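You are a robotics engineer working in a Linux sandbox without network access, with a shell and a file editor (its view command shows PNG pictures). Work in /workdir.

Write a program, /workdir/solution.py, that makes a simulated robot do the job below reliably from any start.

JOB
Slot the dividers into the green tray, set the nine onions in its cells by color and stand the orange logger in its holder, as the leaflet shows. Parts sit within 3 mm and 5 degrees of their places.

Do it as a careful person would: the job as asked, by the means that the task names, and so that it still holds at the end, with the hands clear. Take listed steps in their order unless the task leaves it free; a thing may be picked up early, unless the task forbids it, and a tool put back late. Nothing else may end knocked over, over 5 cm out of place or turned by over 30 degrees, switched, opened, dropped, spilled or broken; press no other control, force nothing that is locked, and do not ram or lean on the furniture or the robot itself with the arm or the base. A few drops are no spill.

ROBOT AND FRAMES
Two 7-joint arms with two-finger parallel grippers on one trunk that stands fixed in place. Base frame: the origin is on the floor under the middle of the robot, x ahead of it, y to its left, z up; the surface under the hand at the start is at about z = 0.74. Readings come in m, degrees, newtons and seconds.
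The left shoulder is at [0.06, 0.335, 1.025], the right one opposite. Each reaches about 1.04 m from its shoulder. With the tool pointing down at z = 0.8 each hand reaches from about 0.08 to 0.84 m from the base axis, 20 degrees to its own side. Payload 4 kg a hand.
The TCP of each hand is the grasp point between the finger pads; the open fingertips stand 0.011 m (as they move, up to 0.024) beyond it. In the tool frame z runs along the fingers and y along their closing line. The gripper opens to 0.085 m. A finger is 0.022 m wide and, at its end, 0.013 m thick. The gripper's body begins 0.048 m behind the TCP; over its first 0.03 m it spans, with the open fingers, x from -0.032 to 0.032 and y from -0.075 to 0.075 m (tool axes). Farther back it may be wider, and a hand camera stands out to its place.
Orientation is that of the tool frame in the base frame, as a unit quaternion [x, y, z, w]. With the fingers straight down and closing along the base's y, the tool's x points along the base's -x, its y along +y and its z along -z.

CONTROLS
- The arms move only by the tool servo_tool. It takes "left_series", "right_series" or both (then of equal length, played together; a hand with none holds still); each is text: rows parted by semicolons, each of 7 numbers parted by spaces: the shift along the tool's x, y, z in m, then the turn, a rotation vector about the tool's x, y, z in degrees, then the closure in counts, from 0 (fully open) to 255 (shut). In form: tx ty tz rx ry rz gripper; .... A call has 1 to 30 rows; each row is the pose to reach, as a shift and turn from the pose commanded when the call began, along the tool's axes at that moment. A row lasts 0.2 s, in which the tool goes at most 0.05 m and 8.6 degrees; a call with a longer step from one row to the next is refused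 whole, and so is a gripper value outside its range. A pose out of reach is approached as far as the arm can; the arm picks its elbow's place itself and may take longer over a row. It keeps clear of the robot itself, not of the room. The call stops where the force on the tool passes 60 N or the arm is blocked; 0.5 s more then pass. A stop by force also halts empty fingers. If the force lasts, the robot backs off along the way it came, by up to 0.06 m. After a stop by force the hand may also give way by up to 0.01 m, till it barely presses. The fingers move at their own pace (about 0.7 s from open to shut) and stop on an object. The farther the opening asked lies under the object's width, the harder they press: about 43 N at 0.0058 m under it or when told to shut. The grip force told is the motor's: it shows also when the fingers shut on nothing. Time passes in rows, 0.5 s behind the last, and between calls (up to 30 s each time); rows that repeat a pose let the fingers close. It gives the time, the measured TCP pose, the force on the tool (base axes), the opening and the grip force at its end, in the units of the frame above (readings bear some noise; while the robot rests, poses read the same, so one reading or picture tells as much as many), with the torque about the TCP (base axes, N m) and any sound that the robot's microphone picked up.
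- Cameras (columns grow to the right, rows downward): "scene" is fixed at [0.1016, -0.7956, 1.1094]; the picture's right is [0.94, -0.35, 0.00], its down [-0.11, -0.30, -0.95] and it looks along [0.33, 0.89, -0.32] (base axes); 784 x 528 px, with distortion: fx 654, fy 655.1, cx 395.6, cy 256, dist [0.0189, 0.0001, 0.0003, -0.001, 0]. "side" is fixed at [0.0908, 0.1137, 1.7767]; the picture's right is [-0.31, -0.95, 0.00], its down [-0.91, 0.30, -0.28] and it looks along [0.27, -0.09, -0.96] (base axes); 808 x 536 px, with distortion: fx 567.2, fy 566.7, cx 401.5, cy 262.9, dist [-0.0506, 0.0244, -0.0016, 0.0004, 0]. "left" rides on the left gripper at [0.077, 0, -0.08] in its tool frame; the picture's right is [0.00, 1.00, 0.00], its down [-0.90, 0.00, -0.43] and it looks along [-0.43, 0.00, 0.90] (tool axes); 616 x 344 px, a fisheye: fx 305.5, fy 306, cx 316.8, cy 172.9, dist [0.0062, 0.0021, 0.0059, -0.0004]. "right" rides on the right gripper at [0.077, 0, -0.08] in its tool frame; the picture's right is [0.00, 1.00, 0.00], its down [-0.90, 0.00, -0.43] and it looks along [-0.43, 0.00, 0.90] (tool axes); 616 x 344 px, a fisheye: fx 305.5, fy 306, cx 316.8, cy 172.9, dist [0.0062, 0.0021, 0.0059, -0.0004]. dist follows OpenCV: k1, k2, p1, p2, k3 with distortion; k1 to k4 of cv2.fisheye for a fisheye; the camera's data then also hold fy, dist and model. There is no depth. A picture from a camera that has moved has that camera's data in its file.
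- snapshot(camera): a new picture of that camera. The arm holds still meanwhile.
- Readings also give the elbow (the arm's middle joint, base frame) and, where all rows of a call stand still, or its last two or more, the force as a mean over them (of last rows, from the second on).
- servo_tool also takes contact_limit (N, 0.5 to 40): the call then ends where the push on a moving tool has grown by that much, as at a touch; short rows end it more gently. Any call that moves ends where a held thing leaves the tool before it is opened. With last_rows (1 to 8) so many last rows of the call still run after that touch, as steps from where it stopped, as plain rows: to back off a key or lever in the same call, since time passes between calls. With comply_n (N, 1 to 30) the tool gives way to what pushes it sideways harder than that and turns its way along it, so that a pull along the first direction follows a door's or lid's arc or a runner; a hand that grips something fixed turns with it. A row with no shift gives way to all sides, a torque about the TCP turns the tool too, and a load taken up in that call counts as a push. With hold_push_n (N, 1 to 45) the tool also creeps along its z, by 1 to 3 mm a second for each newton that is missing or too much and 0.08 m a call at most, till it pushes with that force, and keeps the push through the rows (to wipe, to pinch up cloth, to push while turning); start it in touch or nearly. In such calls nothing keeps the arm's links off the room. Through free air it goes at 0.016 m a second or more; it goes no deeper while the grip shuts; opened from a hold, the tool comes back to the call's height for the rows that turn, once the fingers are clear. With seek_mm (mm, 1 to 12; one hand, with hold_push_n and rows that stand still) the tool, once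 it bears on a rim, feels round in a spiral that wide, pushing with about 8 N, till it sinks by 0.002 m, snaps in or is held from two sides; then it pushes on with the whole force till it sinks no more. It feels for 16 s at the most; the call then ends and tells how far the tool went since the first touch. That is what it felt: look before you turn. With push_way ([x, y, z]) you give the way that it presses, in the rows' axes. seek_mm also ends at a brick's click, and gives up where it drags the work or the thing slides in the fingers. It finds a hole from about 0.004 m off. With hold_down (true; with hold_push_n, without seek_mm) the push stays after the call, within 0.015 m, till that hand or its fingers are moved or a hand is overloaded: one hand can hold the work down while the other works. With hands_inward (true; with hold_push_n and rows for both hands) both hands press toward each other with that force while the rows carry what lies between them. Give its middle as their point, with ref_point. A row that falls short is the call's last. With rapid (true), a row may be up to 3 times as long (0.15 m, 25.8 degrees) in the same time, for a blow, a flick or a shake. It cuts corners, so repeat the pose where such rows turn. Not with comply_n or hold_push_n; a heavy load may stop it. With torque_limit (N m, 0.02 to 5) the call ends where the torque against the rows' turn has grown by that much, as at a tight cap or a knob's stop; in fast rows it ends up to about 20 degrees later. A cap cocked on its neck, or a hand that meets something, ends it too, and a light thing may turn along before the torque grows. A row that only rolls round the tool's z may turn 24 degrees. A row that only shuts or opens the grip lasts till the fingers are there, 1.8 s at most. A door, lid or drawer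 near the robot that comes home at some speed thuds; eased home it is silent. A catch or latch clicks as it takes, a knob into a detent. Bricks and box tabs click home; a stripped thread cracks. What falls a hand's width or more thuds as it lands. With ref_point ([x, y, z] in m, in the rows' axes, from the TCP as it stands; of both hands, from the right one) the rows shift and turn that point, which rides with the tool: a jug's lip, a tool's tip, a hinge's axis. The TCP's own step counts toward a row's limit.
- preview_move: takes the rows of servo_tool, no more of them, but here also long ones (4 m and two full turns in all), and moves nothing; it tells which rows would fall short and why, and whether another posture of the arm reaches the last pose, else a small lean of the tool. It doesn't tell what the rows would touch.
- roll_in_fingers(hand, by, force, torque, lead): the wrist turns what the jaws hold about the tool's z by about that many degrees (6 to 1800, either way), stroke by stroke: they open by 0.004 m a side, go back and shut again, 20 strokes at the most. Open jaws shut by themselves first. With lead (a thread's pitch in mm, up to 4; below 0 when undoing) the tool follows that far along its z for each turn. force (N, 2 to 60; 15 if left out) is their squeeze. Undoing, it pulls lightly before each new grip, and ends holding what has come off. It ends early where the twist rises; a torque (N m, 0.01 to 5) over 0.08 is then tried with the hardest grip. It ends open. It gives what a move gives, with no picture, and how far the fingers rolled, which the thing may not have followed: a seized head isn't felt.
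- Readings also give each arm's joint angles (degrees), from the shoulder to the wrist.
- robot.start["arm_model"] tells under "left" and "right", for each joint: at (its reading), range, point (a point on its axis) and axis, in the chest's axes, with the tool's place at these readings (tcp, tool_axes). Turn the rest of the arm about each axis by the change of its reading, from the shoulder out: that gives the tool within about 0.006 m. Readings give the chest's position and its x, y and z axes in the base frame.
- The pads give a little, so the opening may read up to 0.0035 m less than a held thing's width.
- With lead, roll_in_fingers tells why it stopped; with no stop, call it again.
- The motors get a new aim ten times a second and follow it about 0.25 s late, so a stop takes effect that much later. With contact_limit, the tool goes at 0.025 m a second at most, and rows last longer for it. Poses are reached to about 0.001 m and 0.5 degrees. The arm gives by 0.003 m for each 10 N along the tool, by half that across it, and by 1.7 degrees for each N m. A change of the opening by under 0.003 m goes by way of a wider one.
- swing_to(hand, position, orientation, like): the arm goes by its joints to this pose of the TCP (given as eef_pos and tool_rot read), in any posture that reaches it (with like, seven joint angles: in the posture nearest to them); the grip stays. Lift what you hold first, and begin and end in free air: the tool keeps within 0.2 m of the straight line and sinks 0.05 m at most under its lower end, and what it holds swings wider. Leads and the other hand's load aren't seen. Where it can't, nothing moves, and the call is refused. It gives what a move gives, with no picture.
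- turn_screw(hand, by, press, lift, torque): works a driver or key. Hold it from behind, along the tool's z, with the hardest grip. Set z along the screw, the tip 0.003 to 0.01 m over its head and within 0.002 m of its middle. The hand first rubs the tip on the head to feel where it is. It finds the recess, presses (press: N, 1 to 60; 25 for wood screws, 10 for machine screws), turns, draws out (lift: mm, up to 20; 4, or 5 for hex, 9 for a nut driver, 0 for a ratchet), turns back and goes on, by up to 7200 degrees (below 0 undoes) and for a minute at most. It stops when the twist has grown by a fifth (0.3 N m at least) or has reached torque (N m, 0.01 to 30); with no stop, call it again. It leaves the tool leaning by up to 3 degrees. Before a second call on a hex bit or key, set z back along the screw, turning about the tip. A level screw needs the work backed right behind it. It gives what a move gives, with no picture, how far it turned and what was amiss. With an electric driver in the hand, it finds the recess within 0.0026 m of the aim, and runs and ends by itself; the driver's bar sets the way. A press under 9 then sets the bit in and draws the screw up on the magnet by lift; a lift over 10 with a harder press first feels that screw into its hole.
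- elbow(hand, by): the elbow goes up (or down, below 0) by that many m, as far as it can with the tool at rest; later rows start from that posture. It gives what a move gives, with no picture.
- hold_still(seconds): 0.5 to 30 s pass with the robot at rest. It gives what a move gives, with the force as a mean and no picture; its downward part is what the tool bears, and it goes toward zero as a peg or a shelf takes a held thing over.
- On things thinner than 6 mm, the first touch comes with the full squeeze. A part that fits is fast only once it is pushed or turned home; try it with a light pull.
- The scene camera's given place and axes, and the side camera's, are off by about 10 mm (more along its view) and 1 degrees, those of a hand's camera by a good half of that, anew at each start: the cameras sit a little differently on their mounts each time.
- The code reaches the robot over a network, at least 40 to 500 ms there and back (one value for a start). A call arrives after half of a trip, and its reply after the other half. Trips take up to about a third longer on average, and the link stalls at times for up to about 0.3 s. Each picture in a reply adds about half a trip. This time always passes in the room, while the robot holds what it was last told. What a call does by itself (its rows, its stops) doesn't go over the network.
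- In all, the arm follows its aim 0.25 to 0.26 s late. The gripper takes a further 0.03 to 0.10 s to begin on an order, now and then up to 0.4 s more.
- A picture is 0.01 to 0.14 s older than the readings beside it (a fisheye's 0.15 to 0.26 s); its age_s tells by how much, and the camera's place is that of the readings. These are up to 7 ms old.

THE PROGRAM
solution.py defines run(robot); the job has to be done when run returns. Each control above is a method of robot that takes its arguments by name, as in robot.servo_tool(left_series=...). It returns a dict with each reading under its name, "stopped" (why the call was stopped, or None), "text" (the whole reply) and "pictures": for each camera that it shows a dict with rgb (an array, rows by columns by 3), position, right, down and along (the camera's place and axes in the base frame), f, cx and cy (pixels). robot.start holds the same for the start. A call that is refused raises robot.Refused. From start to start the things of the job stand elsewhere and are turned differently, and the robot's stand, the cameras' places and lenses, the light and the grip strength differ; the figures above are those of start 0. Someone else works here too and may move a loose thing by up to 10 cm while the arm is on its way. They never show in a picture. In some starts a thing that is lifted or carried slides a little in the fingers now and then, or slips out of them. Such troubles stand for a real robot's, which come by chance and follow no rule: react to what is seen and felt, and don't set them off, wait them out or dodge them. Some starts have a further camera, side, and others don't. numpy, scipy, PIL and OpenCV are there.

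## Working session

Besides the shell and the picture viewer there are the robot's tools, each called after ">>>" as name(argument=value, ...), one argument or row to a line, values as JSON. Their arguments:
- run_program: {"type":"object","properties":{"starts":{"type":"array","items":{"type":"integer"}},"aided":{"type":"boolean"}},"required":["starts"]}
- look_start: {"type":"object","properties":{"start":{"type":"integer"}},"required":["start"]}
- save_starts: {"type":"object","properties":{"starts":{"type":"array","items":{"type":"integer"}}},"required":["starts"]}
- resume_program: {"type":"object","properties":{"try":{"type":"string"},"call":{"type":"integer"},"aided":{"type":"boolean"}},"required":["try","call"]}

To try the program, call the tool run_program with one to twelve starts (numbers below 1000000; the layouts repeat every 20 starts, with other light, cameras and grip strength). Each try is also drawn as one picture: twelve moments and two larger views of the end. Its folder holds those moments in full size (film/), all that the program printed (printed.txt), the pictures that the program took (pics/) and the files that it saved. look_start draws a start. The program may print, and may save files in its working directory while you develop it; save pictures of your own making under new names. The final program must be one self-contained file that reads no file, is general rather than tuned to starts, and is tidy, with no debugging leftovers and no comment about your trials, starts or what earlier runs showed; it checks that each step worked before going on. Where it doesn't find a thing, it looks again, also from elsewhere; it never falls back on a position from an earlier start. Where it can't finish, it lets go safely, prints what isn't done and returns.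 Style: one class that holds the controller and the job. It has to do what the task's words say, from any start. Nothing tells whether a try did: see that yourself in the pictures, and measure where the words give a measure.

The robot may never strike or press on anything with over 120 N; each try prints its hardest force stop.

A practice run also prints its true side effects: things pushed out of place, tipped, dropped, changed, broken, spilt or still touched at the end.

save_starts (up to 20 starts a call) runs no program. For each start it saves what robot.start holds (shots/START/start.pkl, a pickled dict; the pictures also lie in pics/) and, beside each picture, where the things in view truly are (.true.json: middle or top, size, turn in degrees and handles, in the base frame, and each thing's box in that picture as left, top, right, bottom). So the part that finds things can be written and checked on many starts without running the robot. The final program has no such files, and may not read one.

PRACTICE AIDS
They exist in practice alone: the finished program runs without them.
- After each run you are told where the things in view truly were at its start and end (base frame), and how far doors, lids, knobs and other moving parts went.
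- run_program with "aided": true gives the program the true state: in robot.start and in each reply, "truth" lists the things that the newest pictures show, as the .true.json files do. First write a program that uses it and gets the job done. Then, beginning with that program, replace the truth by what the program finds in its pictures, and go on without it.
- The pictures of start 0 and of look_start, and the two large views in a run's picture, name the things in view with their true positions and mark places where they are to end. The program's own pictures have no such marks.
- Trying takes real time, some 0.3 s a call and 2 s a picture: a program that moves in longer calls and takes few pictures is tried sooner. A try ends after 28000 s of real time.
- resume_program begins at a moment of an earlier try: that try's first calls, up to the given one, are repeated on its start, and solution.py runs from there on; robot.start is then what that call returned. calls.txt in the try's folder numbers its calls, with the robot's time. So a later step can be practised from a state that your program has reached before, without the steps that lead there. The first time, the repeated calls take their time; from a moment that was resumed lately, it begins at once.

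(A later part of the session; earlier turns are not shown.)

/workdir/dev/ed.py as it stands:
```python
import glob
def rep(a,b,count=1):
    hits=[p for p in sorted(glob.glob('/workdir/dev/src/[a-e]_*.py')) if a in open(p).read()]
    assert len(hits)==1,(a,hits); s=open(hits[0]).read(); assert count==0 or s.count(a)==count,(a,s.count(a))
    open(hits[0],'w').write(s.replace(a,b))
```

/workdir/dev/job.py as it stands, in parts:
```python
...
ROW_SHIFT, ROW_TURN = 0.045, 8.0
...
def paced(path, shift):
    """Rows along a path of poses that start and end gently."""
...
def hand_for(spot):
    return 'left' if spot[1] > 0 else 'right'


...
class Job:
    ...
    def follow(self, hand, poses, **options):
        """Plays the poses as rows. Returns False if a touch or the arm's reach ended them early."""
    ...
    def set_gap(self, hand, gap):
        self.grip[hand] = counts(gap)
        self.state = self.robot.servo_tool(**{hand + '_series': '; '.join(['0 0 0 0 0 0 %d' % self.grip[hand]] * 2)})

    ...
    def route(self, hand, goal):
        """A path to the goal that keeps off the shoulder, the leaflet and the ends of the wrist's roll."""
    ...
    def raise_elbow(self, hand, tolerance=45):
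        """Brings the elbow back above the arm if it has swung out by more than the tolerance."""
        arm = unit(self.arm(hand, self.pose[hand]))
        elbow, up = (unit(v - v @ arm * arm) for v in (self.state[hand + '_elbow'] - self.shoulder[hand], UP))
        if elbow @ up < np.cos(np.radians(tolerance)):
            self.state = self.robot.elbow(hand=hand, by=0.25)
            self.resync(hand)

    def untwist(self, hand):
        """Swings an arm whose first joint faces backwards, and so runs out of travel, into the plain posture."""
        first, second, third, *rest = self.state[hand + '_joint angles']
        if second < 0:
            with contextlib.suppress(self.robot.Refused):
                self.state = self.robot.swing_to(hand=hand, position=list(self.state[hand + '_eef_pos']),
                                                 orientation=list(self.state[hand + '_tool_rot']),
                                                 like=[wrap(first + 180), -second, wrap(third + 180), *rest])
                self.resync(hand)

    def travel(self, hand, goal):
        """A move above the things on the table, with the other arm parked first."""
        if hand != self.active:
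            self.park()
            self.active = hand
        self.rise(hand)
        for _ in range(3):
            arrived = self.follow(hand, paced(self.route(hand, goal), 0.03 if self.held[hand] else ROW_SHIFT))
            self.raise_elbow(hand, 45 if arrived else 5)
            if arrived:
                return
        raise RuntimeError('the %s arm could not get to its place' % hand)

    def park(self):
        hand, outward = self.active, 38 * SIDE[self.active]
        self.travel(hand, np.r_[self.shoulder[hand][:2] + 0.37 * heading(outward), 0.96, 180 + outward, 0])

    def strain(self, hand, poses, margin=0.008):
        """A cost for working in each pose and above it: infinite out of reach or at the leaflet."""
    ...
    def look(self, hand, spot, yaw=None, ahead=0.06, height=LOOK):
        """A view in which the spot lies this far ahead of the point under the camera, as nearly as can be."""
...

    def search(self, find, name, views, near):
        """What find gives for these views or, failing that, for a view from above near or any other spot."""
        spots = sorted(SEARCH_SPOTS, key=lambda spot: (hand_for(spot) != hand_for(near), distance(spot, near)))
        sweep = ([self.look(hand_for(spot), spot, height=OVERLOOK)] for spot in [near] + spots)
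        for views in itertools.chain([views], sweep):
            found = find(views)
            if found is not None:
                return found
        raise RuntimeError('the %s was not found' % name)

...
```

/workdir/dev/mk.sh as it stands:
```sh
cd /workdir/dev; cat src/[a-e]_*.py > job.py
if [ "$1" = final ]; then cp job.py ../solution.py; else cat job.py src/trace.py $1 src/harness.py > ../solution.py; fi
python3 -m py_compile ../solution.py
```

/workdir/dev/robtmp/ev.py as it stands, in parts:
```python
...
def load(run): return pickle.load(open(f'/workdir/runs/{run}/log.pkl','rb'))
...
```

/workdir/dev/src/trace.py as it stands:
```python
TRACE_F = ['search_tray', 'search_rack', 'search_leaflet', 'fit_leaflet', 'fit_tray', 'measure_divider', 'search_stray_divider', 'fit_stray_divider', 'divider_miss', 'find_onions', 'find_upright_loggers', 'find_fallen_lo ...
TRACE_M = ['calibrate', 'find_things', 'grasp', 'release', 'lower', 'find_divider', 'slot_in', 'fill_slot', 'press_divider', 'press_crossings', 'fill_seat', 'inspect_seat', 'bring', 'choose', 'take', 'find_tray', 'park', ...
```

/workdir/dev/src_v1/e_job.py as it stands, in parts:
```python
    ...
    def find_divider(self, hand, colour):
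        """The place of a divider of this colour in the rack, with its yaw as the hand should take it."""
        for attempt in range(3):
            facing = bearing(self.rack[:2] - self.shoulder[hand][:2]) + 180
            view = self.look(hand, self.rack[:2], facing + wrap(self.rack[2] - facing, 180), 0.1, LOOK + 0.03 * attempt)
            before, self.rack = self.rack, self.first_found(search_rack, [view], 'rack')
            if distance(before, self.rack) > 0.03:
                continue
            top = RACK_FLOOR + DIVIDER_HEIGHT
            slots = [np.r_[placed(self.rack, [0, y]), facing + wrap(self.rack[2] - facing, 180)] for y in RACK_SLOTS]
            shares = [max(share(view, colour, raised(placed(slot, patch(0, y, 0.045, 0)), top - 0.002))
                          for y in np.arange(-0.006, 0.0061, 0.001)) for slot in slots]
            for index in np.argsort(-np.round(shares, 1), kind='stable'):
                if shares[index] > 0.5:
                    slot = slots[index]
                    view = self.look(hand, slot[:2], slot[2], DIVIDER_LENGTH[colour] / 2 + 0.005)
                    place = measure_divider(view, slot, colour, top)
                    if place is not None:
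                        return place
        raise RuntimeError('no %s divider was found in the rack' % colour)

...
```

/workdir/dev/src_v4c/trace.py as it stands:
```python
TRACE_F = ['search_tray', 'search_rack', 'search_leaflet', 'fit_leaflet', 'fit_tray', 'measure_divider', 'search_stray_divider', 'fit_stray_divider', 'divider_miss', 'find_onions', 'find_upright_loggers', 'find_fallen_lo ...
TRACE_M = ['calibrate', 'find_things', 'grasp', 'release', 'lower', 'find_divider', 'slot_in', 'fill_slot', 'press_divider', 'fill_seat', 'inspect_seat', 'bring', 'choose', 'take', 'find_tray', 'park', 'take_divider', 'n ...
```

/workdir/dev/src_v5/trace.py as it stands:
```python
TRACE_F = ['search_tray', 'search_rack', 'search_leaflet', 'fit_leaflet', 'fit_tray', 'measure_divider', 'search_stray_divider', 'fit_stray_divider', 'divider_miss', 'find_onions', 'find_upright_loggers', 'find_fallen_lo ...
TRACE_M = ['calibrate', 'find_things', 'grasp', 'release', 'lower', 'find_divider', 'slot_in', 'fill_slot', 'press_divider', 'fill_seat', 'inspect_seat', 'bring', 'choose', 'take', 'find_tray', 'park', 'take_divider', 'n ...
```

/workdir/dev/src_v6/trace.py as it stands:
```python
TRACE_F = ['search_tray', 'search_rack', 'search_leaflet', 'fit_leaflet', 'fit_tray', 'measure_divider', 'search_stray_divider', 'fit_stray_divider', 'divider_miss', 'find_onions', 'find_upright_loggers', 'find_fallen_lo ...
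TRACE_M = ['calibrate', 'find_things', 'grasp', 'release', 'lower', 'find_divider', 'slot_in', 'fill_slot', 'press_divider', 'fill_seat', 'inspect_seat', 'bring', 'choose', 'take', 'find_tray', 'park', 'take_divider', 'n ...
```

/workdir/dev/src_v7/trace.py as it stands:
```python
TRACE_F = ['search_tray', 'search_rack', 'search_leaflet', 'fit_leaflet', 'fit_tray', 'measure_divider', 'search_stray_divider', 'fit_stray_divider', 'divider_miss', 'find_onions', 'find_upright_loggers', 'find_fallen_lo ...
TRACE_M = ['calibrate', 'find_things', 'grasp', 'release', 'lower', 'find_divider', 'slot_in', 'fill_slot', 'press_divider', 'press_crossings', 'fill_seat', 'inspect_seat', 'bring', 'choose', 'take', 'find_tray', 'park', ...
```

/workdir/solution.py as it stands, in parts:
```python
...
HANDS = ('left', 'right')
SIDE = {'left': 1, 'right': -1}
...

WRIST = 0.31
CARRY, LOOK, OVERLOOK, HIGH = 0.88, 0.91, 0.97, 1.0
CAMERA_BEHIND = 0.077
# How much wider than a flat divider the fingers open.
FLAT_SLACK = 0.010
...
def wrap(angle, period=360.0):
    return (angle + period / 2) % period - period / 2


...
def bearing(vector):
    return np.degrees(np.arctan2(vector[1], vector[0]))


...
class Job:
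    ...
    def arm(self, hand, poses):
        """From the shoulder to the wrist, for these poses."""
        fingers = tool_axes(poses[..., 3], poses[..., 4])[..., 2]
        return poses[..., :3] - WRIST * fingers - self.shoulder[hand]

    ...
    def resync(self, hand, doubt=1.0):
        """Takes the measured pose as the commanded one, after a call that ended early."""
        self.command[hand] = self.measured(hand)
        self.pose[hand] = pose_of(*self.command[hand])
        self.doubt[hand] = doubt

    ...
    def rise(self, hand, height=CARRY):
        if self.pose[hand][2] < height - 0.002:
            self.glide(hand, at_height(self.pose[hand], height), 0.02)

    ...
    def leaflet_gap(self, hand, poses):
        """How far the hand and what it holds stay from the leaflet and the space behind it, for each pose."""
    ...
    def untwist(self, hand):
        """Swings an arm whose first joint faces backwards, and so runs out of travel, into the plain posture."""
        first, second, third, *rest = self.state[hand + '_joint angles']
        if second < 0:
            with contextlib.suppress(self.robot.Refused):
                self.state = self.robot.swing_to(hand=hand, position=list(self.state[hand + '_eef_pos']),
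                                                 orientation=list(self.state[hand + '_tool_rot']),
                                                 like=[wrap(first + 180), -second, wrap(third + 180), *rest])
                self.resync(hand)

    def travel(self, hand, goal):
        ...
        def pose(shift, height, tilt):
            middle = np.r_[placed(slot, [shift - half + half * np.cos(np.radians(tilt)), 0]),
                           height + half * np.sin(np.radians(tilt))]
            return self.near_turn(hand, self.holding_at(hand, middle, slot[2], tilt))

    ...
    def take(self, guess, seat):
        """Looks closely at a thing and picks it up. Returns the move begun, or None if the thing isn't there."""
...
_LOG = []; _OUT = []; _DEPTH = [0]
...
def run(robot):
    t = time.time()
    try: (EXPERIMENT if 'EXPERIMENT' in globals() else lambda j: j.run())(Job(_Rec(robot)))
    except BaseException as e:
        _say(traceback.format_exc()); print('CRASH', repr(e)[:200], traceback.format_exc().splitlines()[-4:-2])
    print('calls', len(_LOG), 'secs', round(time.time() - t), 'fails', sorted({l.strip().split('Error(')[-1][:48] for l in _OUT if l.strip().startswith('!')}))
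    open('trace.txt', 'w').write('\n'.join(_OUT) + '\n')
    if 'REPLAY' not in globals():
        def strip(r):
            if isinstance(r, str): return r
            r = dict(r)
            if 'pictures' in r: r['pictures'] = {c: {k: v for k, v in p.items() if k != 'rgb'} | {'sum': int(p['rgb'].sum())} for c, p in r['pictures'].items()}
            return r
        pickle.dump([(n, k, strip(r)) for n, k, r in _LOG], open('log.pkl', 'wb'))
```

View /workdir/view/a.png

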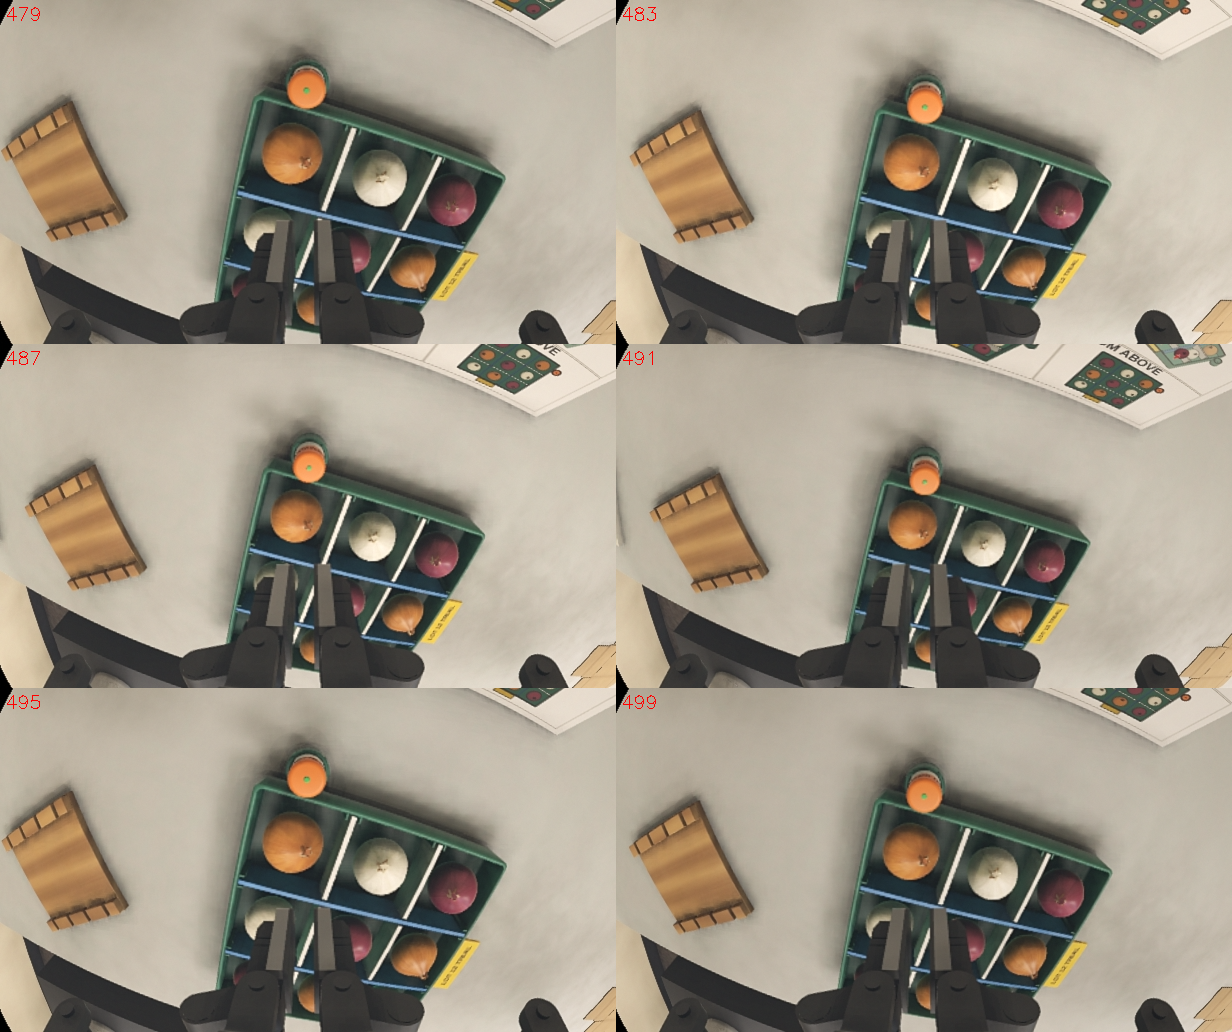

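>>> run_program(
  starts=[1605],
  aided=true,
)

```text
start 1605: the program ran to its end; ended at 184 s after 74 calls; force stops 0; side effects: none; picture: runs/047_start1605/film.png
truly, at the start (base frame, m): trial tray middle [0.355, 0.16, 0.758], turned -87.0 degrees; white divider middle [0.347, 0.425, 0.766], turned -15.0 degrees; blue divider middle [0.366, 0.495, 0.766], turned -15.0 degrees; white divider middle [0.337, 0.39, 0.766], turned -15.0 degrees; blue divider middle [0.356, 0.46, 0.766], turned -15.0 degrees; humidity logger middle [0.517, 0.303, 0.769], turned -17.0 degrees; small white onion middle [0.39, -0.137, 0.761], turned -139.0 degrees; small brown onion middle [0.459, -0.283, 0.762], turned -126.0 degrees; small red onion middle [0.269, -0.075, 0.761], turned 150.0 degrees; small brown onion middle [0.452, -0.041, 0.762], turned 4.0 degrees; small red onion middle [0.285, -0.338, 0.761], turned 90.0 degrees; small white onion middle [0.548, -0.144, 0.761], turned 127.0 degrees; small red onion middle [0.359, -0.28, 0.761], turned -7.0 degrees; small white onion middle [0.357, -0.042, 0.761], turned -83.0 degrees; small brown onion middle [0.301, -0.208, 0.762], turned 74.0 degrees; leaflet middle [0.732, 0.26, 0.873], turned -101.0 degrees
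truly, at the end (base frame, m): trial tray middle [0.355, 0.16, 0.758], turned -87.0 degrees; white divider middle [0.347, 0.425, 0.766], turned -15.0 degrees; blue divider middle [0.366, 0.495, 0.766], turned -15.0 degrees; white divider middle [0.337, 0.39, 0.766], turned -15.0 degrees; blue divider middle [0.356, 0.46, 0.766], turned -15.0 degrees; humidity logger middle [0.517, 0.303, 0.769], turned -17.0 degrees; small white onion middle [0.39, -0.137, 0.761], turned -139.0 degrees; small brown onion middle [0.459, -0.283, 0.762], turned -126.0 degrees; small red onion middle [0.269, -0.075, 0.761], turned 150.0 degrees; small brown onion middle [0.452, -0.041, 0.762], turned 4.0 degrees; small red onion middle [0.285, -0.338, 0.761], turned 90.0 degrees; small white onion middle [0.548, -0.144, 0.761], turned 127.0 degrees; small red onion middle [0.359, -0.28, 0.761], turned -7.0 degrees; small white onion middle [0.357, -0.042, 0.761], turned -83.0 degrees; small brown onion middle [0.301, -0.208, 0.762], turned 74.0 degrees; driver module middle [0.314, 0.671, 0.764], turned -90.0 degrees
truly, parts that move: brown mailer left inner wall turns from 90 (shut) to 0 (open) degrees: 0 at the start, 0 to 0 on the way, 0 at the end
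things 10
calls 75 secs 162 fails []
```

```bash
cd /workdir/dev; python3 - <<'E'
import pickle
s=pickle.load(open('../runs/047_start1605/log.pkl','rb'))[0][2]
print({h:s['arm_model'][h]['range'] for h in ('left','right')}, s['left_joint angles'], s['right_joint angles'])
import numpy as np
keep={k:s[k] for k in ('arm_model','chest position')}
open('x13.py','w').write('''

import numpy
_KEEP = %r
def _resumed(robot):
    class R:
        Refused = robot.Refused
        def __getattr__(s, n): return getattr(robot, n)
    r = R(); st = dict(robot.hold_still(seconds=0.5)); st.update(_KEEP)
    st['pictures'] = {h: robot.snapshot(camera=h)['pictures'][h] for h in HANDS}; r.start = st
    return r
def EXPERIMENT(job):
    for h in HANDS: print(h, job.pose[h].round(3), job.state[h + '_joint angles'])
    def attempt(f, *a):
        try: f(*a)
        except RuntimeError as e: print('FAIL', e, job.state['text'][:0], job.state['stopped'])
        for h in HANDS: print('  ', h, job.pose[h].round(3), job.state[h + '_joint angles'])
    attempt(job.park)
    for spot in ([0.3, -0.1], [0.5, -0.1], [0.3, -0.3]): attempt(job.look, 'right', np.array(spot), None, 0.06, OVERLOOK)
''' % {k:(v.tolist() if hasattr(v,'tolist') else v) for k,v in keep.items()})
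E
sh mk.sh x13.py; sed -i 's/(Job(_Rec(robot)))/(Job(_Rec(_resumed(robot))))/' ../solution.py; grep -c "array(" x13.py; grep -E "^#|^ *#" ../runs/047_start1605/trace.txt | grep " r " | tail -9 | cut -c1-170
```

```text
{'left': [[-175.0, 175.0], [-126.0, 126.0], [-175.0, 175.0], [2.0, 145.0], [-175.0, 175.0], [-117.0, 117.0], [-175.0, 175.0]], 'right': [[-175.0, 175.0], [-126.0, 126.0], [-175.0, 175.0], [2.0, 145.0], [-175.0, 175.0], [-117.0, 117.0], [-175.0, 175.0]]} [-34.3, 28.2, -65.3, 89.0, 25.9, 79.5, 146.8] [-2.2, 32.0, -41.5, 73.1, 20.7, 82.4, 142.4]
1
#57 r t151 [0.2871, -0.1109, 0.9706] F [0.2, -0.4, -0.2] M [-0.01, 0.01, -0.01] gap 0.0854 J [ 33   7 -12 114   2  59  -2] 
#59 r t154 [0.4853, -0.1084, 0.9697] F [-0.7, -0.6, 0.2] M [0.01, 0.0, 0.01] gap 0.0854 J [26 27 -2 86  1 68  0] 
#61 r t160 [0.3719, -0.2735, 0.9707] F [0.0, 0.3, 0.1] M [-0.01, -0.01, -0.01] gap 0.0854 J [  31    6   23  115   -3   59 -103] 
#63 r t164 [0.4835, -0.3019, 0.9691] F [0.3, 0.5, 0.2] M [0.01, -0.01, -0.02] gap 0.0854 J [12 20 11 97 -4 63  5] 
#65 r t168 [0.6859, -0.106, 0.9701] F [0.4, 0.8, -0.5] M [0.0, 0.02, -0.03] gap 0.0854 J [21 57  6 29 -5 94  1] 
#67 r t173 [0.3143, -0.5262, 0.9678] F [-1.0, -0.4, 0.5] M [-0.01, 0.03, -0.01] gap 0.0854 J [-32   7   7 114  -1  59 110] 
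#69 r t177 [0.7022, -0.3018, 0.9693] F [0.0, -0.7, -0.3] M [0.02, 0.03, 0.02] gap 0.0854 J [  7  51  14  41 -11  89   6] 
#71 r t180 [0.483, -0.4925, 0.9682] F [0.5, -0.2, 1.2] M [-0.02, -0.05, 0.03] gap 0.0854 J [ -5  24  23  92 -10  66  10] 
#73 r t183 [0.7023, -0.4953, 0.9716] F [-0.2, 0.0, 0.5] M [-0.02, 0.01, 0.01] gap 0.0854 J [-10  56  18  30 -15  95   5] 
```

>>> resume_program(
  try="046_start1605",
  call=439,
)

```text
start 1605: the program ran to its end; ended at 960 s after 8 calls; force stops 0; side effects: none; picture: runs/048_start1605/film.png
truly, at the start (base frame, m): trial tray middle [0.355, 0.16, 0.758], turned -87.0 degrees; white divider middle [0.347, 0.425, 0.766], turned -15.0 degrees; blue divider middle [0.366, 0.495, 0.766], turned -15.0 degrees; white divider middle [0.337, 0.39, 0.766], turned -15.0 degrees; blue divider middle [0.356, 0.46, 0.766], turned -15.0 degrees; humidity logger middle [0.517, 0.303, 0.769], turned -17.0 degrees; small white onion middle [0.39, -0.137, 0.761], turned -139.0 degrees; small brown onion middle [0.459, -0.283, 0.762], turned -126.0 degrees; small red onion middle [0.269, -0.075, 0.761], turned 150.0 degrees; small brown onion middle [0.452, -0.041, 0.762], turned 4.0 degrees; small red onion middle [0.285, -0.338, 0.761], turned 90.0 degrees; small white onion middle [0.548, -0.144, 0.761], turned 127.0 degrees; small red onion middle [0.359, -0.28, 0.761], turned -7.0 degrees; small white onion middle [0.357, -0.042, 0.761], turned -83.0 degrees; small brown onion middle [0.301, -0.208, 0.762], turned 74.0 degrees; leaflet middle [0.732, 0.26, 0.873], turned -101.0 degrees
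truly, at the end (base frame, m): trial tray middle [0.36, 0.153, 0.758], turned -87.0 degrees; white divider middle [0.315, 0.214, 0.767], turned -54.0 degrees; blue divider middle [0.366, 0.493, 0.766], turned -15.0 degrees; white divider middle [0.323, 0.168, 0.778], turned -82.0 degrees; blue divider middle [0.356, 0.459, 0.766], turned -15.0 degrees; humidity logger middle [0.517, 0.303, 0.769], turned -17.0 degrees; small white onion middle [0.424, 0.159, 0.766], turned -128.0 degrees; small brown onion middle [0.459, -0.283, 0.762], turned -126.0 degrees; small red onion middle [0.269, -0.075, 0.761], turned 150.0 degrees; small brown onion middle [0.452, -0.04, 0.762], turned 5.0 degrees; small red onion middle [0.285, -0.338, 0.761], turned 89.0 degrees; small white onion middle [0.548, -0.144, 0.761], turned 127.0 degrees; small red onion middle [0.333, -0.263, 0.761], turned -11.0 degrees; small white onion middle [0.357, -0.042, 0.761], turned -83.0 degrees; small brown onion middle [0.279, -0.212, 0.762], turned 66.0 degrees; driver module middle [0.314, 0.671, 0.764], turned -90.0 degrees
truly, parts that move: brown mailer left inner wall turns from 90 (shut) to 0 (open) degrees: 0 at the start, 0 to 0 on the way, 0 at the end
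left [   0.254    0.106    0.904 -219.871   -0.287] [105.3, 69.1, 119.2, 126.5, -54.9, 96.1, 69.5]
right [   0.352   -0.564    0.963 -218.174    0.033] [17.2, 33.8, 85.2, 107.9, 144.6, -72.3, -139.1]
   left [   0.35     0.561    0.959 -142.079    0.183] [-29.0, 14.2, 12.2, 107.6, -3.7, 58.8, 5.0]
   right [   0.352   -0.564    0.963 -218.174    0.033] [17.2, 33.9, 85.2, 107.9, 144.6, -72.3, -139.1]
CRASH TypeError("'NoneType' object is not subscriptable") ['  File "solution.py", line 343, in hide_leaflet', '    normal = np.r_[turned([0, np.cos(LEAFLET_LEAN)], leaflet[2]), -np.sin(LEAFLET_LEAN)]']
calls 6 secs 12 fails []
```

```bash
cd /workdir/dev; python3 - <<'E'
import pickle,glob,numpy as np
s=pickle.load(open('../runs/047_start1605/log.pkl','rb'))[0][2]
for h in ('left','right'): print(h,np.round(s['arm_model'][h]['axis'][0],2),np.round(s['arm_model'][h]['axis'][6],2))
for f in sorted(glob.glob('../runs/0[2-4]*/log.pkl')):
    L=pickle.load(open(f,'rb')); out=[]
    for h in ('left','right'):
        J=np.array([r[h+'_joint angles'] for n,k,r in L if not isinstance(r,str) and h+'_joint angles' in r])
        if len(J) and (J[-1,5]<0 or J[-1,1]<0 or (J[:,5]<0).sum()>0): out.append('%s j6<0:%d j2<0:%d end%s'%(h[0],(J[:,5]<0).sum(),(J[:,1]<0).sum(),J[-1,[1,5]].round()))
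    if out and f.split('/')[2]>'031': print(f.split('/')[2],out)
E
cat > e23.py <<'E'
from ed import *
rep('''        """Swings an arm whose first joint faces backwards, and so runs out of travel, into the plain posture."""
        first, second, third, *rest = self.state[hand + '_joint angles']
        if second < 0:
            with contextlib.suppress(self.robot.Refused):
                self.state = self.robot.swing_to(hand=hand, position=list(self.state[hand + '_eef_pos']),
                                                 orientation=list(self.state[hand + '_tool_rot']),
                                                 like=[wrap(first + 180), -second, wrap(third + 180), *rest])
                self.resync(hand)
''','''        """Swings the arm into the plain posture, in which its joints have travel to spare, if there is room to."""
        pose = self.pose[hand]
        if self.leaflet_gap(hand, pose[None])[0] < SWING_ROOM:
            return
        way = bearing(self.arm(hand, pose))
        like = [-SIDE[hand] * way, *PLAIN_JOINTS, self.roll_sign[hand] * wrap(pose[3] - way - 180)]
        with contextlib.suppress(self.robot.Refused):
            self.rise(hand, LOOK + 0.04)
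            self.state = self.robot.swing_to(hand=hand, position=list(self.state[hand + '_eef_pos']),
                                             orientation=list(self.state[hand + '_tool_rot']), like=like)
            self.resync(hand)
''')
rep('''WRIST = 0.31
''','''WRIST = 0.31
# The second to the sixth joint with the elbow up and the fingers down, and the room that a swing there may take.
PLAIN_JOINTS, SWING_ROOM = (25, 0, 95, 0, 60), 0.15
''')
E
python3 e23.py; python3 - <<'E'
s=open('/workdir/dev/x13.py').read(); s=s[:s.index("    attempt(job.park)")]+'''    job.leaflet = np.array([0.66, 0.27, -101.0])
    attempt(job.park)
    attempt(job.untwist, 'right')
    print(_LOG[-1][0], _LOG[-1][2] if isinstance(_LOG[-1][2], str) else _LOG[-1][2]['text'][:150])
    for spot in ([0.3, -0.1], [0.5, -0.1], [0.3, -0.3]): attempt(job.look, 'right', np.array(spot), None, 0.06, OVERLOOK)
    attempt(job.untwist, 'right')
    print(_LOG[-1][0], _LOG[-1][2] if isinstance(_LOG[-1][2], str) else _LOG[-1][2]['text'][:150])
'''
open('/workdir/dev/x13.py','w').write(s)
E
sh mk.sh x13.py; sed -i 's/(Job(_Rec(robot)))/(Job(_Rec(_resumed(robot))))/' ../solution.py
```

```text
left [ 0.  0. -1.] [ 0. -0. -1.]
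right [0. 0. 1.] [-0.  0.  1.]
031_start711 ['r j6<0:596 j2<0:0 end[ 27. -66.]']
031_start712 ['r j6<0:9 j2<0:0 end[14. 59.]']
032_start710 ['r j6<0:106 j2<0:0 end[ 34. -72.]']
032_start711 ['r j6<0:377 j2<0:0 end[ 31. -70.]']
033_start711 ['r j6<0:275 j2<0:0 end[ 31. -70.]']
033_start712 ['r j6<0:128 j2<0:0 end[ 28. -67.]']
035_start714 ['r j6<0:176 j2<0:0 end[ 27. -67.]']
035_start716 ['r j6<0:224 j2<0:0 end[ 28. -68.]']
035_start718 ['r j6<0:300 j2<0:0 end[ 30. -69.]']
036_start714 ['r j6<0:142 j2<0:0 end[ 28. -68.]']
036_start717 ['r j6<0:94 j2<0:0 end[ 28. -67.]']
036_start719 ['r j6<0:42 j2<0:0 end[ 27. -67.]']
036_start720 ['r j6<0:98 j2<0:0 end[ 27. -67.]']
038_start1105 ['l j6<0:0 j2<0:129 end[-60.  82.]']
048_start1605 ['r j6<0:5 j2<0:0 end[ 29. -70.]']
```

>>> resume_program(
  try="046_start1605",
  call=439,
)

```text
start 1605: the program ran to its end; ended at 981 s after 14 calls; force stops 0; side effects: none; picture: runs/049_start1605/film.png
truly, at the start (base frame, m): trial tray middle [0.355, 0.16, 0.758], turned -87.0 degrees; white divider middle [0.347, 0.425, 0.766], turned -15.0 degrees; blue divider middle [0.366, 0.495, 0.766], turned -15.0 degrees; white divider middle [0.337, 0.39, 0.766], turned -15.0 degrees; blue divider middle [0.356, 0.46, 0.766], turned -15.0 degrees; humidity logger middle [0.517, 0.303, 0.769], turned -17.0 degrees; small white onion middle [0.39, -0.137, 0.761], turned -139.0 degrees; small brown onion middle [0.459, -0.283, 0.762], turned -126.0 degrees; small red onion middle [0.269, -0.075, 0.761], turned 150.0 degrees; small brown onion middle [0.452, -0.041, 0.762], turned 4.0 degrees; small red onion middle [0.285, -0.338, 0.761], turned 90.0 degrees; small white onion middle [0.548, -0.144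, 0.761], turned 127.0 degrees; small red onion middle [0.359, -0.28, 0.761], turned -7.0 degrees; small white onion middle [0.357, -0.042, 0.761], turned -83.0 degrees; small brown onion middle [0.301, -0.208, 0.762], turned 74.0 degrees; leaflet middle [0.732, 0.26, 0.873], turned -101.0 degrees
truly, at the end (base frame, m): trial tray middle [0.36, 0.153, 0.758], turned -87.0 degrees; white divider middle [0.315, 0.214, 0.767], turned -54.0 degrees; blue divider middle [0.366, 0.493, 0.766], turned -15.0 degrees; white divider middle [0.323, 0.168, 0.778], turned -82.0 degrees; blue divider middle [0.356, 0.459, 0.766], turned -15.0 degrees; humidity logger middle [0.517, 0.303, 0.769], turned -17.0 degrees; small white onion middle [0.424, 0.159, 0.766], turned -128.0 degrees; small brown onion middle [0.459, -0.283, 0.762], turned -126.0 degrees; small red onion middle [0.269, -0.075, 0.761], turned 150.0 degrees; small brown onion middle [0.452, -0.04, 0.762], turned 5.0 degrees; small red onion middle [0.285, -0.338, 0.761], turned 89.0 degrees; small white onion middle [0.548, -0.144, 0.761], turned 127.0 degrees; small red onion middle [0.333, -0.263, 0.761], turned -11.0 degrees; small white onion middle [0.357, -0.042, 0.761], turned -83.0 degrees; small brown onion middle [0.279, -0.212, 0.762], turned 66.0 degrees; driver module middle [0.314, 0.671, 0.764], turned -90.0 degrees
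truly, parts that move: brown mailer left inner wall turns from 90 (shut) to 0 (open) degrees: 0 at the start, 0 to 0 on the way, 0 at the end
left [   0.254    0.106    0.903 -219.871   -0.287] [105.3, 69.1, 119.2, 126.5, -54.9, 96.1, 69.5]
right [   0.352   -0.564    0.963 -218.174    0.033] [17.2, 33.8, 85.2, 107.9, 144.6, -72.3, -139.1]
   left [   0.35     0.561    0.959 -142.296    0.146] [-27.7, 14.2, 13.8, 107.6, -4.0, 58.9, 5.4]
   right [   0.352   -0.564    0.963 -218.174    0.033] [17.2, 33.9, 85.2, 107.9, 144.6, -72.3, -139.1]
   left [   0.35     0.561    0.959 -142.296    0.146] [-27.6, 14.3, 13.8, 107.5, -4.1, 58.9, 5.4]
   right [   0.352   -0.564    0.964 -218.066    0.034] [-45.7, 14.6, -8.8, 106.0, 3.0, 59.5, -2.5]
swing_to clock: 965.1
left_eef_pos: [0.3507, 0.5607, 0.9592]
left_tool_rot: [0.946, 0.323, -0.001, 0.001]
left_wrist_force: [0.6, -0.2, 0.0]
left_moment: [0.04
   left [   0.349    0.562    0.96  -142.       0.   ] [-27.9, 14.2, 14.0, 107.6, -4.1, 58.9, 5.5]
   right [   0.288   -0.112    0.97  -135.578    0.   ] [2.7, 10.2, -46.6, 113.9, 8.6, 59.2, -9.0]
   left [   0.349    0.562    0.96  -142.       0.   ] [-27.9, 14.2, 14.0, 107.6, -4.1, 58.9, 5.5]
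   right [   0.485   -0.108    0.97  -151.864    0.   ] [5.4, 31.4, -35.7, 84.8, 18.9, 70.0, -15.7]
   left [   0.349    0.562    0.96  -142.       0.   ] [-27.9, 14.2, 14.0, 107.6, -4.1, 58.9, 5.5]
   right [   0.372   -0.273    0.97  -276.616    0.   ] [2.7, 6.9, -8.1, 114.6, 1.2, 58.5, -108.1]
   left [   0.349    0.562    0.96  -142.       0.   ] [-27.9, 14.2, 14.0, 107.6, -4.1, 58.9, 5.5]
   right [ 0.373 -0.274  0.969 83.267  0.01 ] [-3.7, 7.3, -15.3, 114.3, 2.3, 58.5, -109.4]
swing_to clock: 981.0
left_eef_pos: [0.3483, 0.5628, 0.9587]
left_tool_rot: [0.945, 0.327, -0.001, 0.001]
left_wrist_force: [0.3, 0.5, -0.4]
left_moment: [0.0,
calls 12 secs 22 fails []
```

```bash
cd /workdir/dev; cat > e24.py <<'E'
from ed import *
rep('''    def untwist(self, hand):
        """Swings the arm into the plain posture, in which its joints have travel to spare, if there is room to."""
        pose = self.pose[hand]
        if self.leaflet_gap(hand, pose[None])[0] < SWING_ROOM:
            return
''','''    def untwist(self, hand, stuck=False):
        """Swings an arm that is stuck, or has its shoulder or wrist turned over, into the plain posture."""
        pose, joints = self.pose[hand], self.state[hand + '_joint angles']
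        if not (stuck or min(joints[1], joints[5]) < 0) or self.leaflet_gap(hand, pose[None])[0] < SWING_ROOM:
            return
''')
rep('''        with contextlib.suppress(self.robot.Refused):
            self.rise(hand, LOOK + 0.04)
''','''        self.rise(hand, SWING_HEIGHT)
        with contextlib.suppress(self.robot.Refused):
''')
rep('''# The second to the sixth joint with the elbow up and the fingers down, and the room that a swing there may take.
PLAIN_JOINTS, SWING_ROOM = (25, 0, 95, 0, 60), 0.15
''','''# The second to the sixth joint in the plain posture, which leaves every joint travel to spare.
PLAIN_JOINTS = (25, 0, 95, 0, 60)
# How high and how far from the leaflet the hand has to be for a change of posture.
SWING_HEIGHT, SWING_ROOM = 0.95, 0.2
''')
rep('''        for _ in range(3):
            arrived = self.follow(hand, paced(self.route(hand, goal), 0.03 if self.held[hand] else ROW_SHIFT))
            self.raise_elbow(hand, 45 if arrived else 5)
            if arrived:
                return
''','''        for attempt in range(3):
            arrived = self.follow(hand, paced(self.route(hand, goal), 0.03 if self.held[hand] else ROW_SHIFT))
            self.raise_elbow(hand, 45 if arrived else 5)
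            if arrived:
                return
            if attempt == 1:
                self.untwist(hand, stuck=True)
''')
rep('''0.96, 180 + outward, 0])
''','''0.96, 180 + outward, 0])
        self.untwist(hand)
''')
rep('''    def search(self, find, name, views, near):
''','''    def sweep(self, spots):
        """A view from above each spot. Those that an arm doesn't get to are left out, unless a thing is held."""
        for spot in spots:
            holding = any(self.held.values())
            try:
                yield [self.look(hand_for(spot), spot, height=OVERLOOK)]
            except RuntimeError:
                if holding:
                    raise

    def search(self, find, name, views, near):
''')
rep('''        sweep = ([self.look(hand_for(spot), spot, height=OVERLOOK)] for spot in [near] + spots)
        for views in itertools.chain([views], sweep):
''','''        for views in itertools.chain([views], self.sweep([near] + spots)):
''')
rep('''            self.rise(hand)
        return max(misses)
''','''            self.rise(hand)
        self.set_gap(hand, 0.085)
        return max(misses)
''')
E
python3 e24.py; sed -i "s/'press_crossings', /'press_crossings', 'untwist', /" src/trace.py; sh mk.sh; awk 'length>120' job.py; python3 unused.py; cat x7.py | head -40; cd ..; python3 - <<'E'
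import pickle,glob,numpy as np
# how often travel needed a second or third go in earlier traced runs
n=0
for f in sorted(glob.glob('/workdir/runs/0[1-4]*/log.pkl')):
    if f.split('/')[3]<'017': continue
    L=pickle.load(open(f,'rb')); e=[i for i,l in enumerate(L) if l[0]=='elbow']; n+=1
    two=[i for i in e if any(0<j-i<=3 for j in e)]
    if two: print(f.split('/')[3],e[:12])
print(n)
E
```

```text
unused method __init__
unused global run

def EXPERIMENT(j):
    rng = np.random.default_rng(int(abs(j.state['left_eef_pos'][0]) * 1e4))
    def P(*a):
        f = j.persist(*a)
        if f: print('FAULT', a[0].__name__, a[1:] if a[0].__name__ != 'find_things' else '', f)
        return f
    global TRIES
    P(j.find_things, [j.view(h, j.state['pictures'][h]) for h in HANDS])
    if j.rack is None: return
    h = hand_for(j.rack + j.tray)
    def drop(colour, local):
        _say('### drop')
        j.take_divider(h, colour); o = j.held[h].origin
        s = nested(j.tray, local); s = s + j.handier(h, s)
        part = rng.uniform(0.0, 0.3) if rng.random() < 0.6 else rng.uniform(-0.03, 0.06)
        pose = np.r_[o[:2] + part * (s[:2] - o[:2]), rng.uniform(0.87, 0.89), o[3] + part * wrap(s[2] - o[3]) + rng.uniform(-4, 4), o[4]]
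        j.travel(h, at_height(pose, CARRY)); j.glide(h, pose)
        j.release(h, 0.02); j.rise(h)
        j.set_gap(h, 0.085); j.look(h, pose, pose[3], 0.1, OVERLOOK)
        T = [t for t in _LOG[-1][2].get('truth', []) if colour + ' divider' in t['name'] and distance(t['centre'], pose) < 0.08]
        print('drop %s %.2f' % (colour, part), [(*np.round(relative(j.rack, t['centre'][:2]) * 1e3).astype(int).tolist(), round(t['centre'][2], 3), round(float(wrap(t['yaw'] - j.rack[2], 180))), t['tilt']) for t in T if t['tilt'] > 3 or abs(t['centre'][2] - 0.766) > 0.002])
    for k, slot in enumerate(SLOTS):
        try: drop(*slot)
        except RuntimeError as e: print('while spoiling:', e)
        for _ in range(3):
            try: j.let_go(); j.fill_slot(*slot); break
            except (RuntimeError, ValueError, j.robot.Refused) as e: print('failed:', e)
        else: break
    P(j.park)
019_start107 [392, 394, 396, 472]
038_start1105 [30, 35, 127, 159, 167, 169, 171]
85
```

```bash
cd /workdir/dev; sed -i 's/for k, slot in enumerate(SLOTS):/for k, slot in enumerate(SLOTS[:3]):/' x7.py; cat >> x7.py <<'E'
    print('swings', sum(n == 'swing_to' for n, k, r in _LOG), [r[:60] for n, k, r in _LOG if isinstance(r, str)], [np.round(j.state[h + '_joint angles']).tolist() for h in HANDS])
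E
sh mk.sh x7.py
```

```text
(no output)
```

>>> run_program(
  starts=[714,717,720],
  aided=true,
)

```text
start 714: the program ran to its end; ended at 677 s after 274 calls; force stops 0; side effects: none; picture: runs/050_start714/film.png
truly, at the start (base frame, m): trial tray middle [0.41, 0.088, 0.758], turned 79.0 degrees; white divider middle [0.42, 0.369, 0.766], turned -21.0 degrees; blue divider middle [0.446, 0.436, 0.766], turned -21.0 degrees; white divider middle [0.407, 0.336, 0.766], turned -21.0 degrees; blue divider middle [0.433, 0.403, 0.766], turned -21.0 degrees; humidity logger middle [0.627, 0.257, 0.769], turned 131.0 degrees; small white onion middle [0.414, -0.192, 0.761], turned -98.0 degrees; small brown onion middle [0.476, -0.302, 0.762], turned -70.0 degrees; small red onion middle [0.32, -0.117, 0.761], turned 132.0 degrees; small brown onion middle [0.525, -0.123, 0.762], turned 12.0 degrees; small red onion middle [0.358, -0.285, 0.761], turned 60.0 degrees; small white onion middle [0.501, -0.203, 0.761], turned 162.0 degrees; small red onion middle [0.337, -0.399, 0.761], turned -125.0 degrees; small white onion middle [0.438, -0.119, 0.761], turned 137.0 degrees; small brown onion middle [0.341, -0.204, 0.762], turned -80.0 degrees; leaflet middle [0.67, -0.02, 0.873], turned -90.0 degrees
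truly, at the end (base frame, m): trial tray middle [0.411, 0.084, 0.758], turned 79.0 degrees; white divider middle [0.36, 0.078, 0.761], turned -101.0 degrees; blue divider middle [0.437, 0.376, 0.762], turned -20.0 degrees; white divider middle [0.433, 0.064, 0.761], turned -101.0 degrees; blue divider middle [0.404, 0.11, 0.761], turned -11.0 degrees; humidity logger middle [0.627, 0.257, 0.769], turned 131.0 degrees; small white onion middle [0.414, -0.192, 0.761], turned -98.0 degrees; small brown onion middle [0.476, -0.302, 0.762], turned -70.0 degrees; small red onion middle [0.32, -0.117, 0.761], turned 132.0 degrees; small brown onion middle [0.525, -0.123, 0.762], turned 12.0 degrees; small red onion middle [0.358, -0.285, 0.761], turned 60.0 degrees; small white onion middle [0.501, -0.203, 0.761], turned 162.0 degrees; small red onion middle [0.337, -0.399, 0.761], turned -125.0 degrees; small white onion middle [0.438, -0.119, 0.761], turned 137.0 degrees; small brown onion middle [0.341, -0.204, 0.762], turned -80.0 degrees; driver module middle [0.364, 0.621, 0.764], turned -90.0 degrees
truly, parts that move: brown mailer left inner wall turns from 90 (shut) to 0 (open) degrees: 0 at the start, 0 to 0 on the way, 0 at the end
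drop white 0.22 [(19, -113, 0.756, -16, 0)]
drop white 0.22 [(28, -111, 0.756, -16, 0)]
drop blue 0.21 [(20, -12, 0.776, -1, 0)]
swings 0 [] [[-31.0, 14.0, 10.0, 107.0, -3.0, 59.0, 4.0], [-24.0, 14.0, 18.0, 108.0, -5.0, 59.0, 7.0]]
calls 275 secs 654 fails []

start 717: the program ran to its end; ended at 1233 s after 487 calls; force stops 0; side effects: none; picture: runs/050_start717/film.png
truly, at the start (base frame, m): trial tray middle [0.45, 0.075, 0.758], turned -91.0 degrees; white divider middle [0.484, 0.305, 0.766], turned 6.0 degrees; blue divider middle [0.476, 0.376, 0.766], turned 6.0 degrees; white divider middle [0.488, 0.269, 0.766], turned 6.0 degrees; blue divider middle [0.48, 0.34, 0.766], turned 6.0 degrees; humidity logger middle [0.627, 0.196, 0.769], turned -143.0 degrees; small white onion middle [0.474, -0.236, 0.761], turned -122.0 degrees; small brown onion middle [0.564, -0.295, 0.762], turned -104.0 degrees; small red onion middle [0.383, -0.118, 0.761], turned 157.0 degrees; small brown onion middle [0.589, -0.116, 0.762], turned -13.0 degrees; small red onion middle [0.367, -0.298, 0.761], turned -99.0 degrees; small white onion middle [0.642, -0.21, 0.761], turned 172.0 degrees; small red onion middle [0.447, -0.374, 0.761], turned -83.0 degrees; small white onion middle [0.509, -0.112, 0.761], turned 157.0 degrees; small brown onion middle [0.381, -0.208, 0.762], turned -55.0 degrees; wooden comb stand middle [0.482, 0.323, 0.75], turned -84.0 degrees
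truly, at the end (base frame, m): trial tray middle [0.452, 0.072, 0.758], turned -91.0 degrees; white divider middle [0.5, 0.087, 0.761], turned -91.0 degrees; blue divider middle [0.462, 0.047, 0.761], turned -1.0 degrees; white divider middle [0.426, 0.088, 0.761], turned -91.0 degrees; blue divider middle [0.563, 0.369, 0.766], turned 26.0 degrees; humidity logger middle [0.627, 0.196, 0.769], turned -143.0 degrees; small white onion middle [0.474, -0.236, 0.761], turned -122.0 degrees; small brown onion middle [0.564, -0.295, 0.762], turned -104.0 degrees; small red onion middle [0.383, -0.118, 0.761], turned 157.0 degrees; small brown onion middle [0.589, -0.116, 0.762], turned -13.0 degrees; small red onion middle [0.367, -0.298, 0.761], turned -99.0 degrees; small white onion middle [0.642, -0.21, 0.761], turned 172.0 degrees; small red onion middle [0.447, -0.374, 0.761], turned -83.0 degrees; small white onion middle [0.509, -0.112, 0.761], turned 157.0 degrees; small brown onion middle [0.381, -0.208, 0.762], turned -55.0 degrees; driver module middle [0.414, 0.621, 0.764], turned -90.0 degrees
truly, parts that move: brown mailer left inner wall turns from 90 (shut) to 0 (open) degrees: 0 at the start, 0 to 0 on the way, 0 at the end
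drop white -0.02 [(1, -48, 0.776, -1, 0)]
while spoiling: no white divider was found in the rack
failed: the stray white divider could not be picked up
drop blue 0.02 [(-2, 94, 0.742, 1, 90)]
swings 1 [] [[-45.0, 14.0, -8.0, 107.0, 2.0, 59.0, -2.0], [-46.0, 14.0, -9.0, 107.0, 3.0, 59.0, -3.0]]
calls 488 secs 1225 fails ["'no white divider was found in the rack')", "'the fingers met something above the white divid", "'the stray white divider could not be picked up'"]

start 720: the program ran to its end; ended at 718 s after 322 calls; force stops 0; side effects: none; picture: runs/050_start720/film.png
truly, at the start (base frame, m): trial tray middle [0.398, 0.107, 0.758], turned 88.0 degrees; white divider middle [0.374, 0.356, 0.766], turned -16.0 degrees; blue divider middle [0.393, 0.426, 0.766], turned -16.0 degrees; white divider middle [0.364, 0.322, 0.766], turned -16.0 degrees; blue divider middle [0.383, 0.391, 0.766], turned -16.0 degrees; humidity logger middle [0.528, 0.33, 0.769], turned 43.0 degrees; small white onion middle [0.386, -0.232, 0.761], turned -94.0 degrees; small brown onion middle [0.49, -0.328, 0.762], turned -83.0 degrees; small red onion middle [0.292, -0.09, 0.761], turned -109.0 degrees; small brown onion middle [0.496, -0.097, 0.762], turned -11.0 degrees; small red onion middle [0.267, -0.35, 0.761], turned -101.0 degrees; small white onion middle [0.502, -0.182, 0.761], turned 119.0 degrees; small red onion middle [0.392, -0.312, 0.761], turned -81.0 degrees; small white onion middle [0.386, -0.109, 0.761], turned 173.0 degrees; small brown onion middle [0.278, -0.202, 0.762], turned 48.0 degrees; wooden comb stand middle [0.379, 0.374, 0.75], turned -106.0 degrees
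truly, at the end (base frame, m): trial tray middle [0.398, 0.107, 0.758], turned 88.0 degrees; white divider middle [0.361, 0.36, 0.762], turned -20.0 degrees; blue divider middle [0.393, 0.426, 0.766], turned -16.0 degrees; white divider middle [0.363, 0.322, 0.766], turned -16.0 degrees; blue divider middle [0.383, 0.391, 0.766], turned -16.0 degrees; humidity logger middle [0.528, 0.33, 0.769], turned 43.0 degrees; small white onion middle [0.386, -0.232, 0.761], turned -94.0 degrees; small brown onion middle [0.49, -0.328, 0.762], turned -83.0 degrees; small red onion middle [0.292, -0.09, 0.761], turned -109.0 degrees; small brown onion middle [0.496, -0.097, 0.762], turned -11.0 degrees; small red onion middle [0.267, -0.35, 0.761], turned -101.0 degrees; small white onion middle [0.502, -0.182, 0.761], turned 119.0 degrees; small red onion middle [0.392, -0.312, 0.761], turned -81.0 degrees; small white onion middle [0.386, -0.109, 0.761], turned 173.0 degrees; small brown onion middle [0.278, -0.202, 0.762], turned 48.0 degrees; air nozzle middle [0.369, 0.621, 0.763], turned 180.0 degrees
truly, parts that move: brown mailer left inner wall turns from 90 (shut) to 0 (open) degrees: 0 at the start, 0 to 0 on the way, 0 at the end
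drop white 0.10 [(-14, -18, 0.762, -5, 90)]
failed: the stray white divider could not be picked up
failed: the stray white divider could not be picked up
failed: the stray white divider could not be picked up
swings 0 [] [[-26.0, 14.0, 15.0, 107.0, -4.0, 59.0, 6.0], [-23.0, 14.0, 20.0, 108.0, -6.0, 59.0, 7.0]]
calls 323 secs 792 fails ["'the fingers met something above the white divid", "'the stray white divider could not be picked up'"]
```

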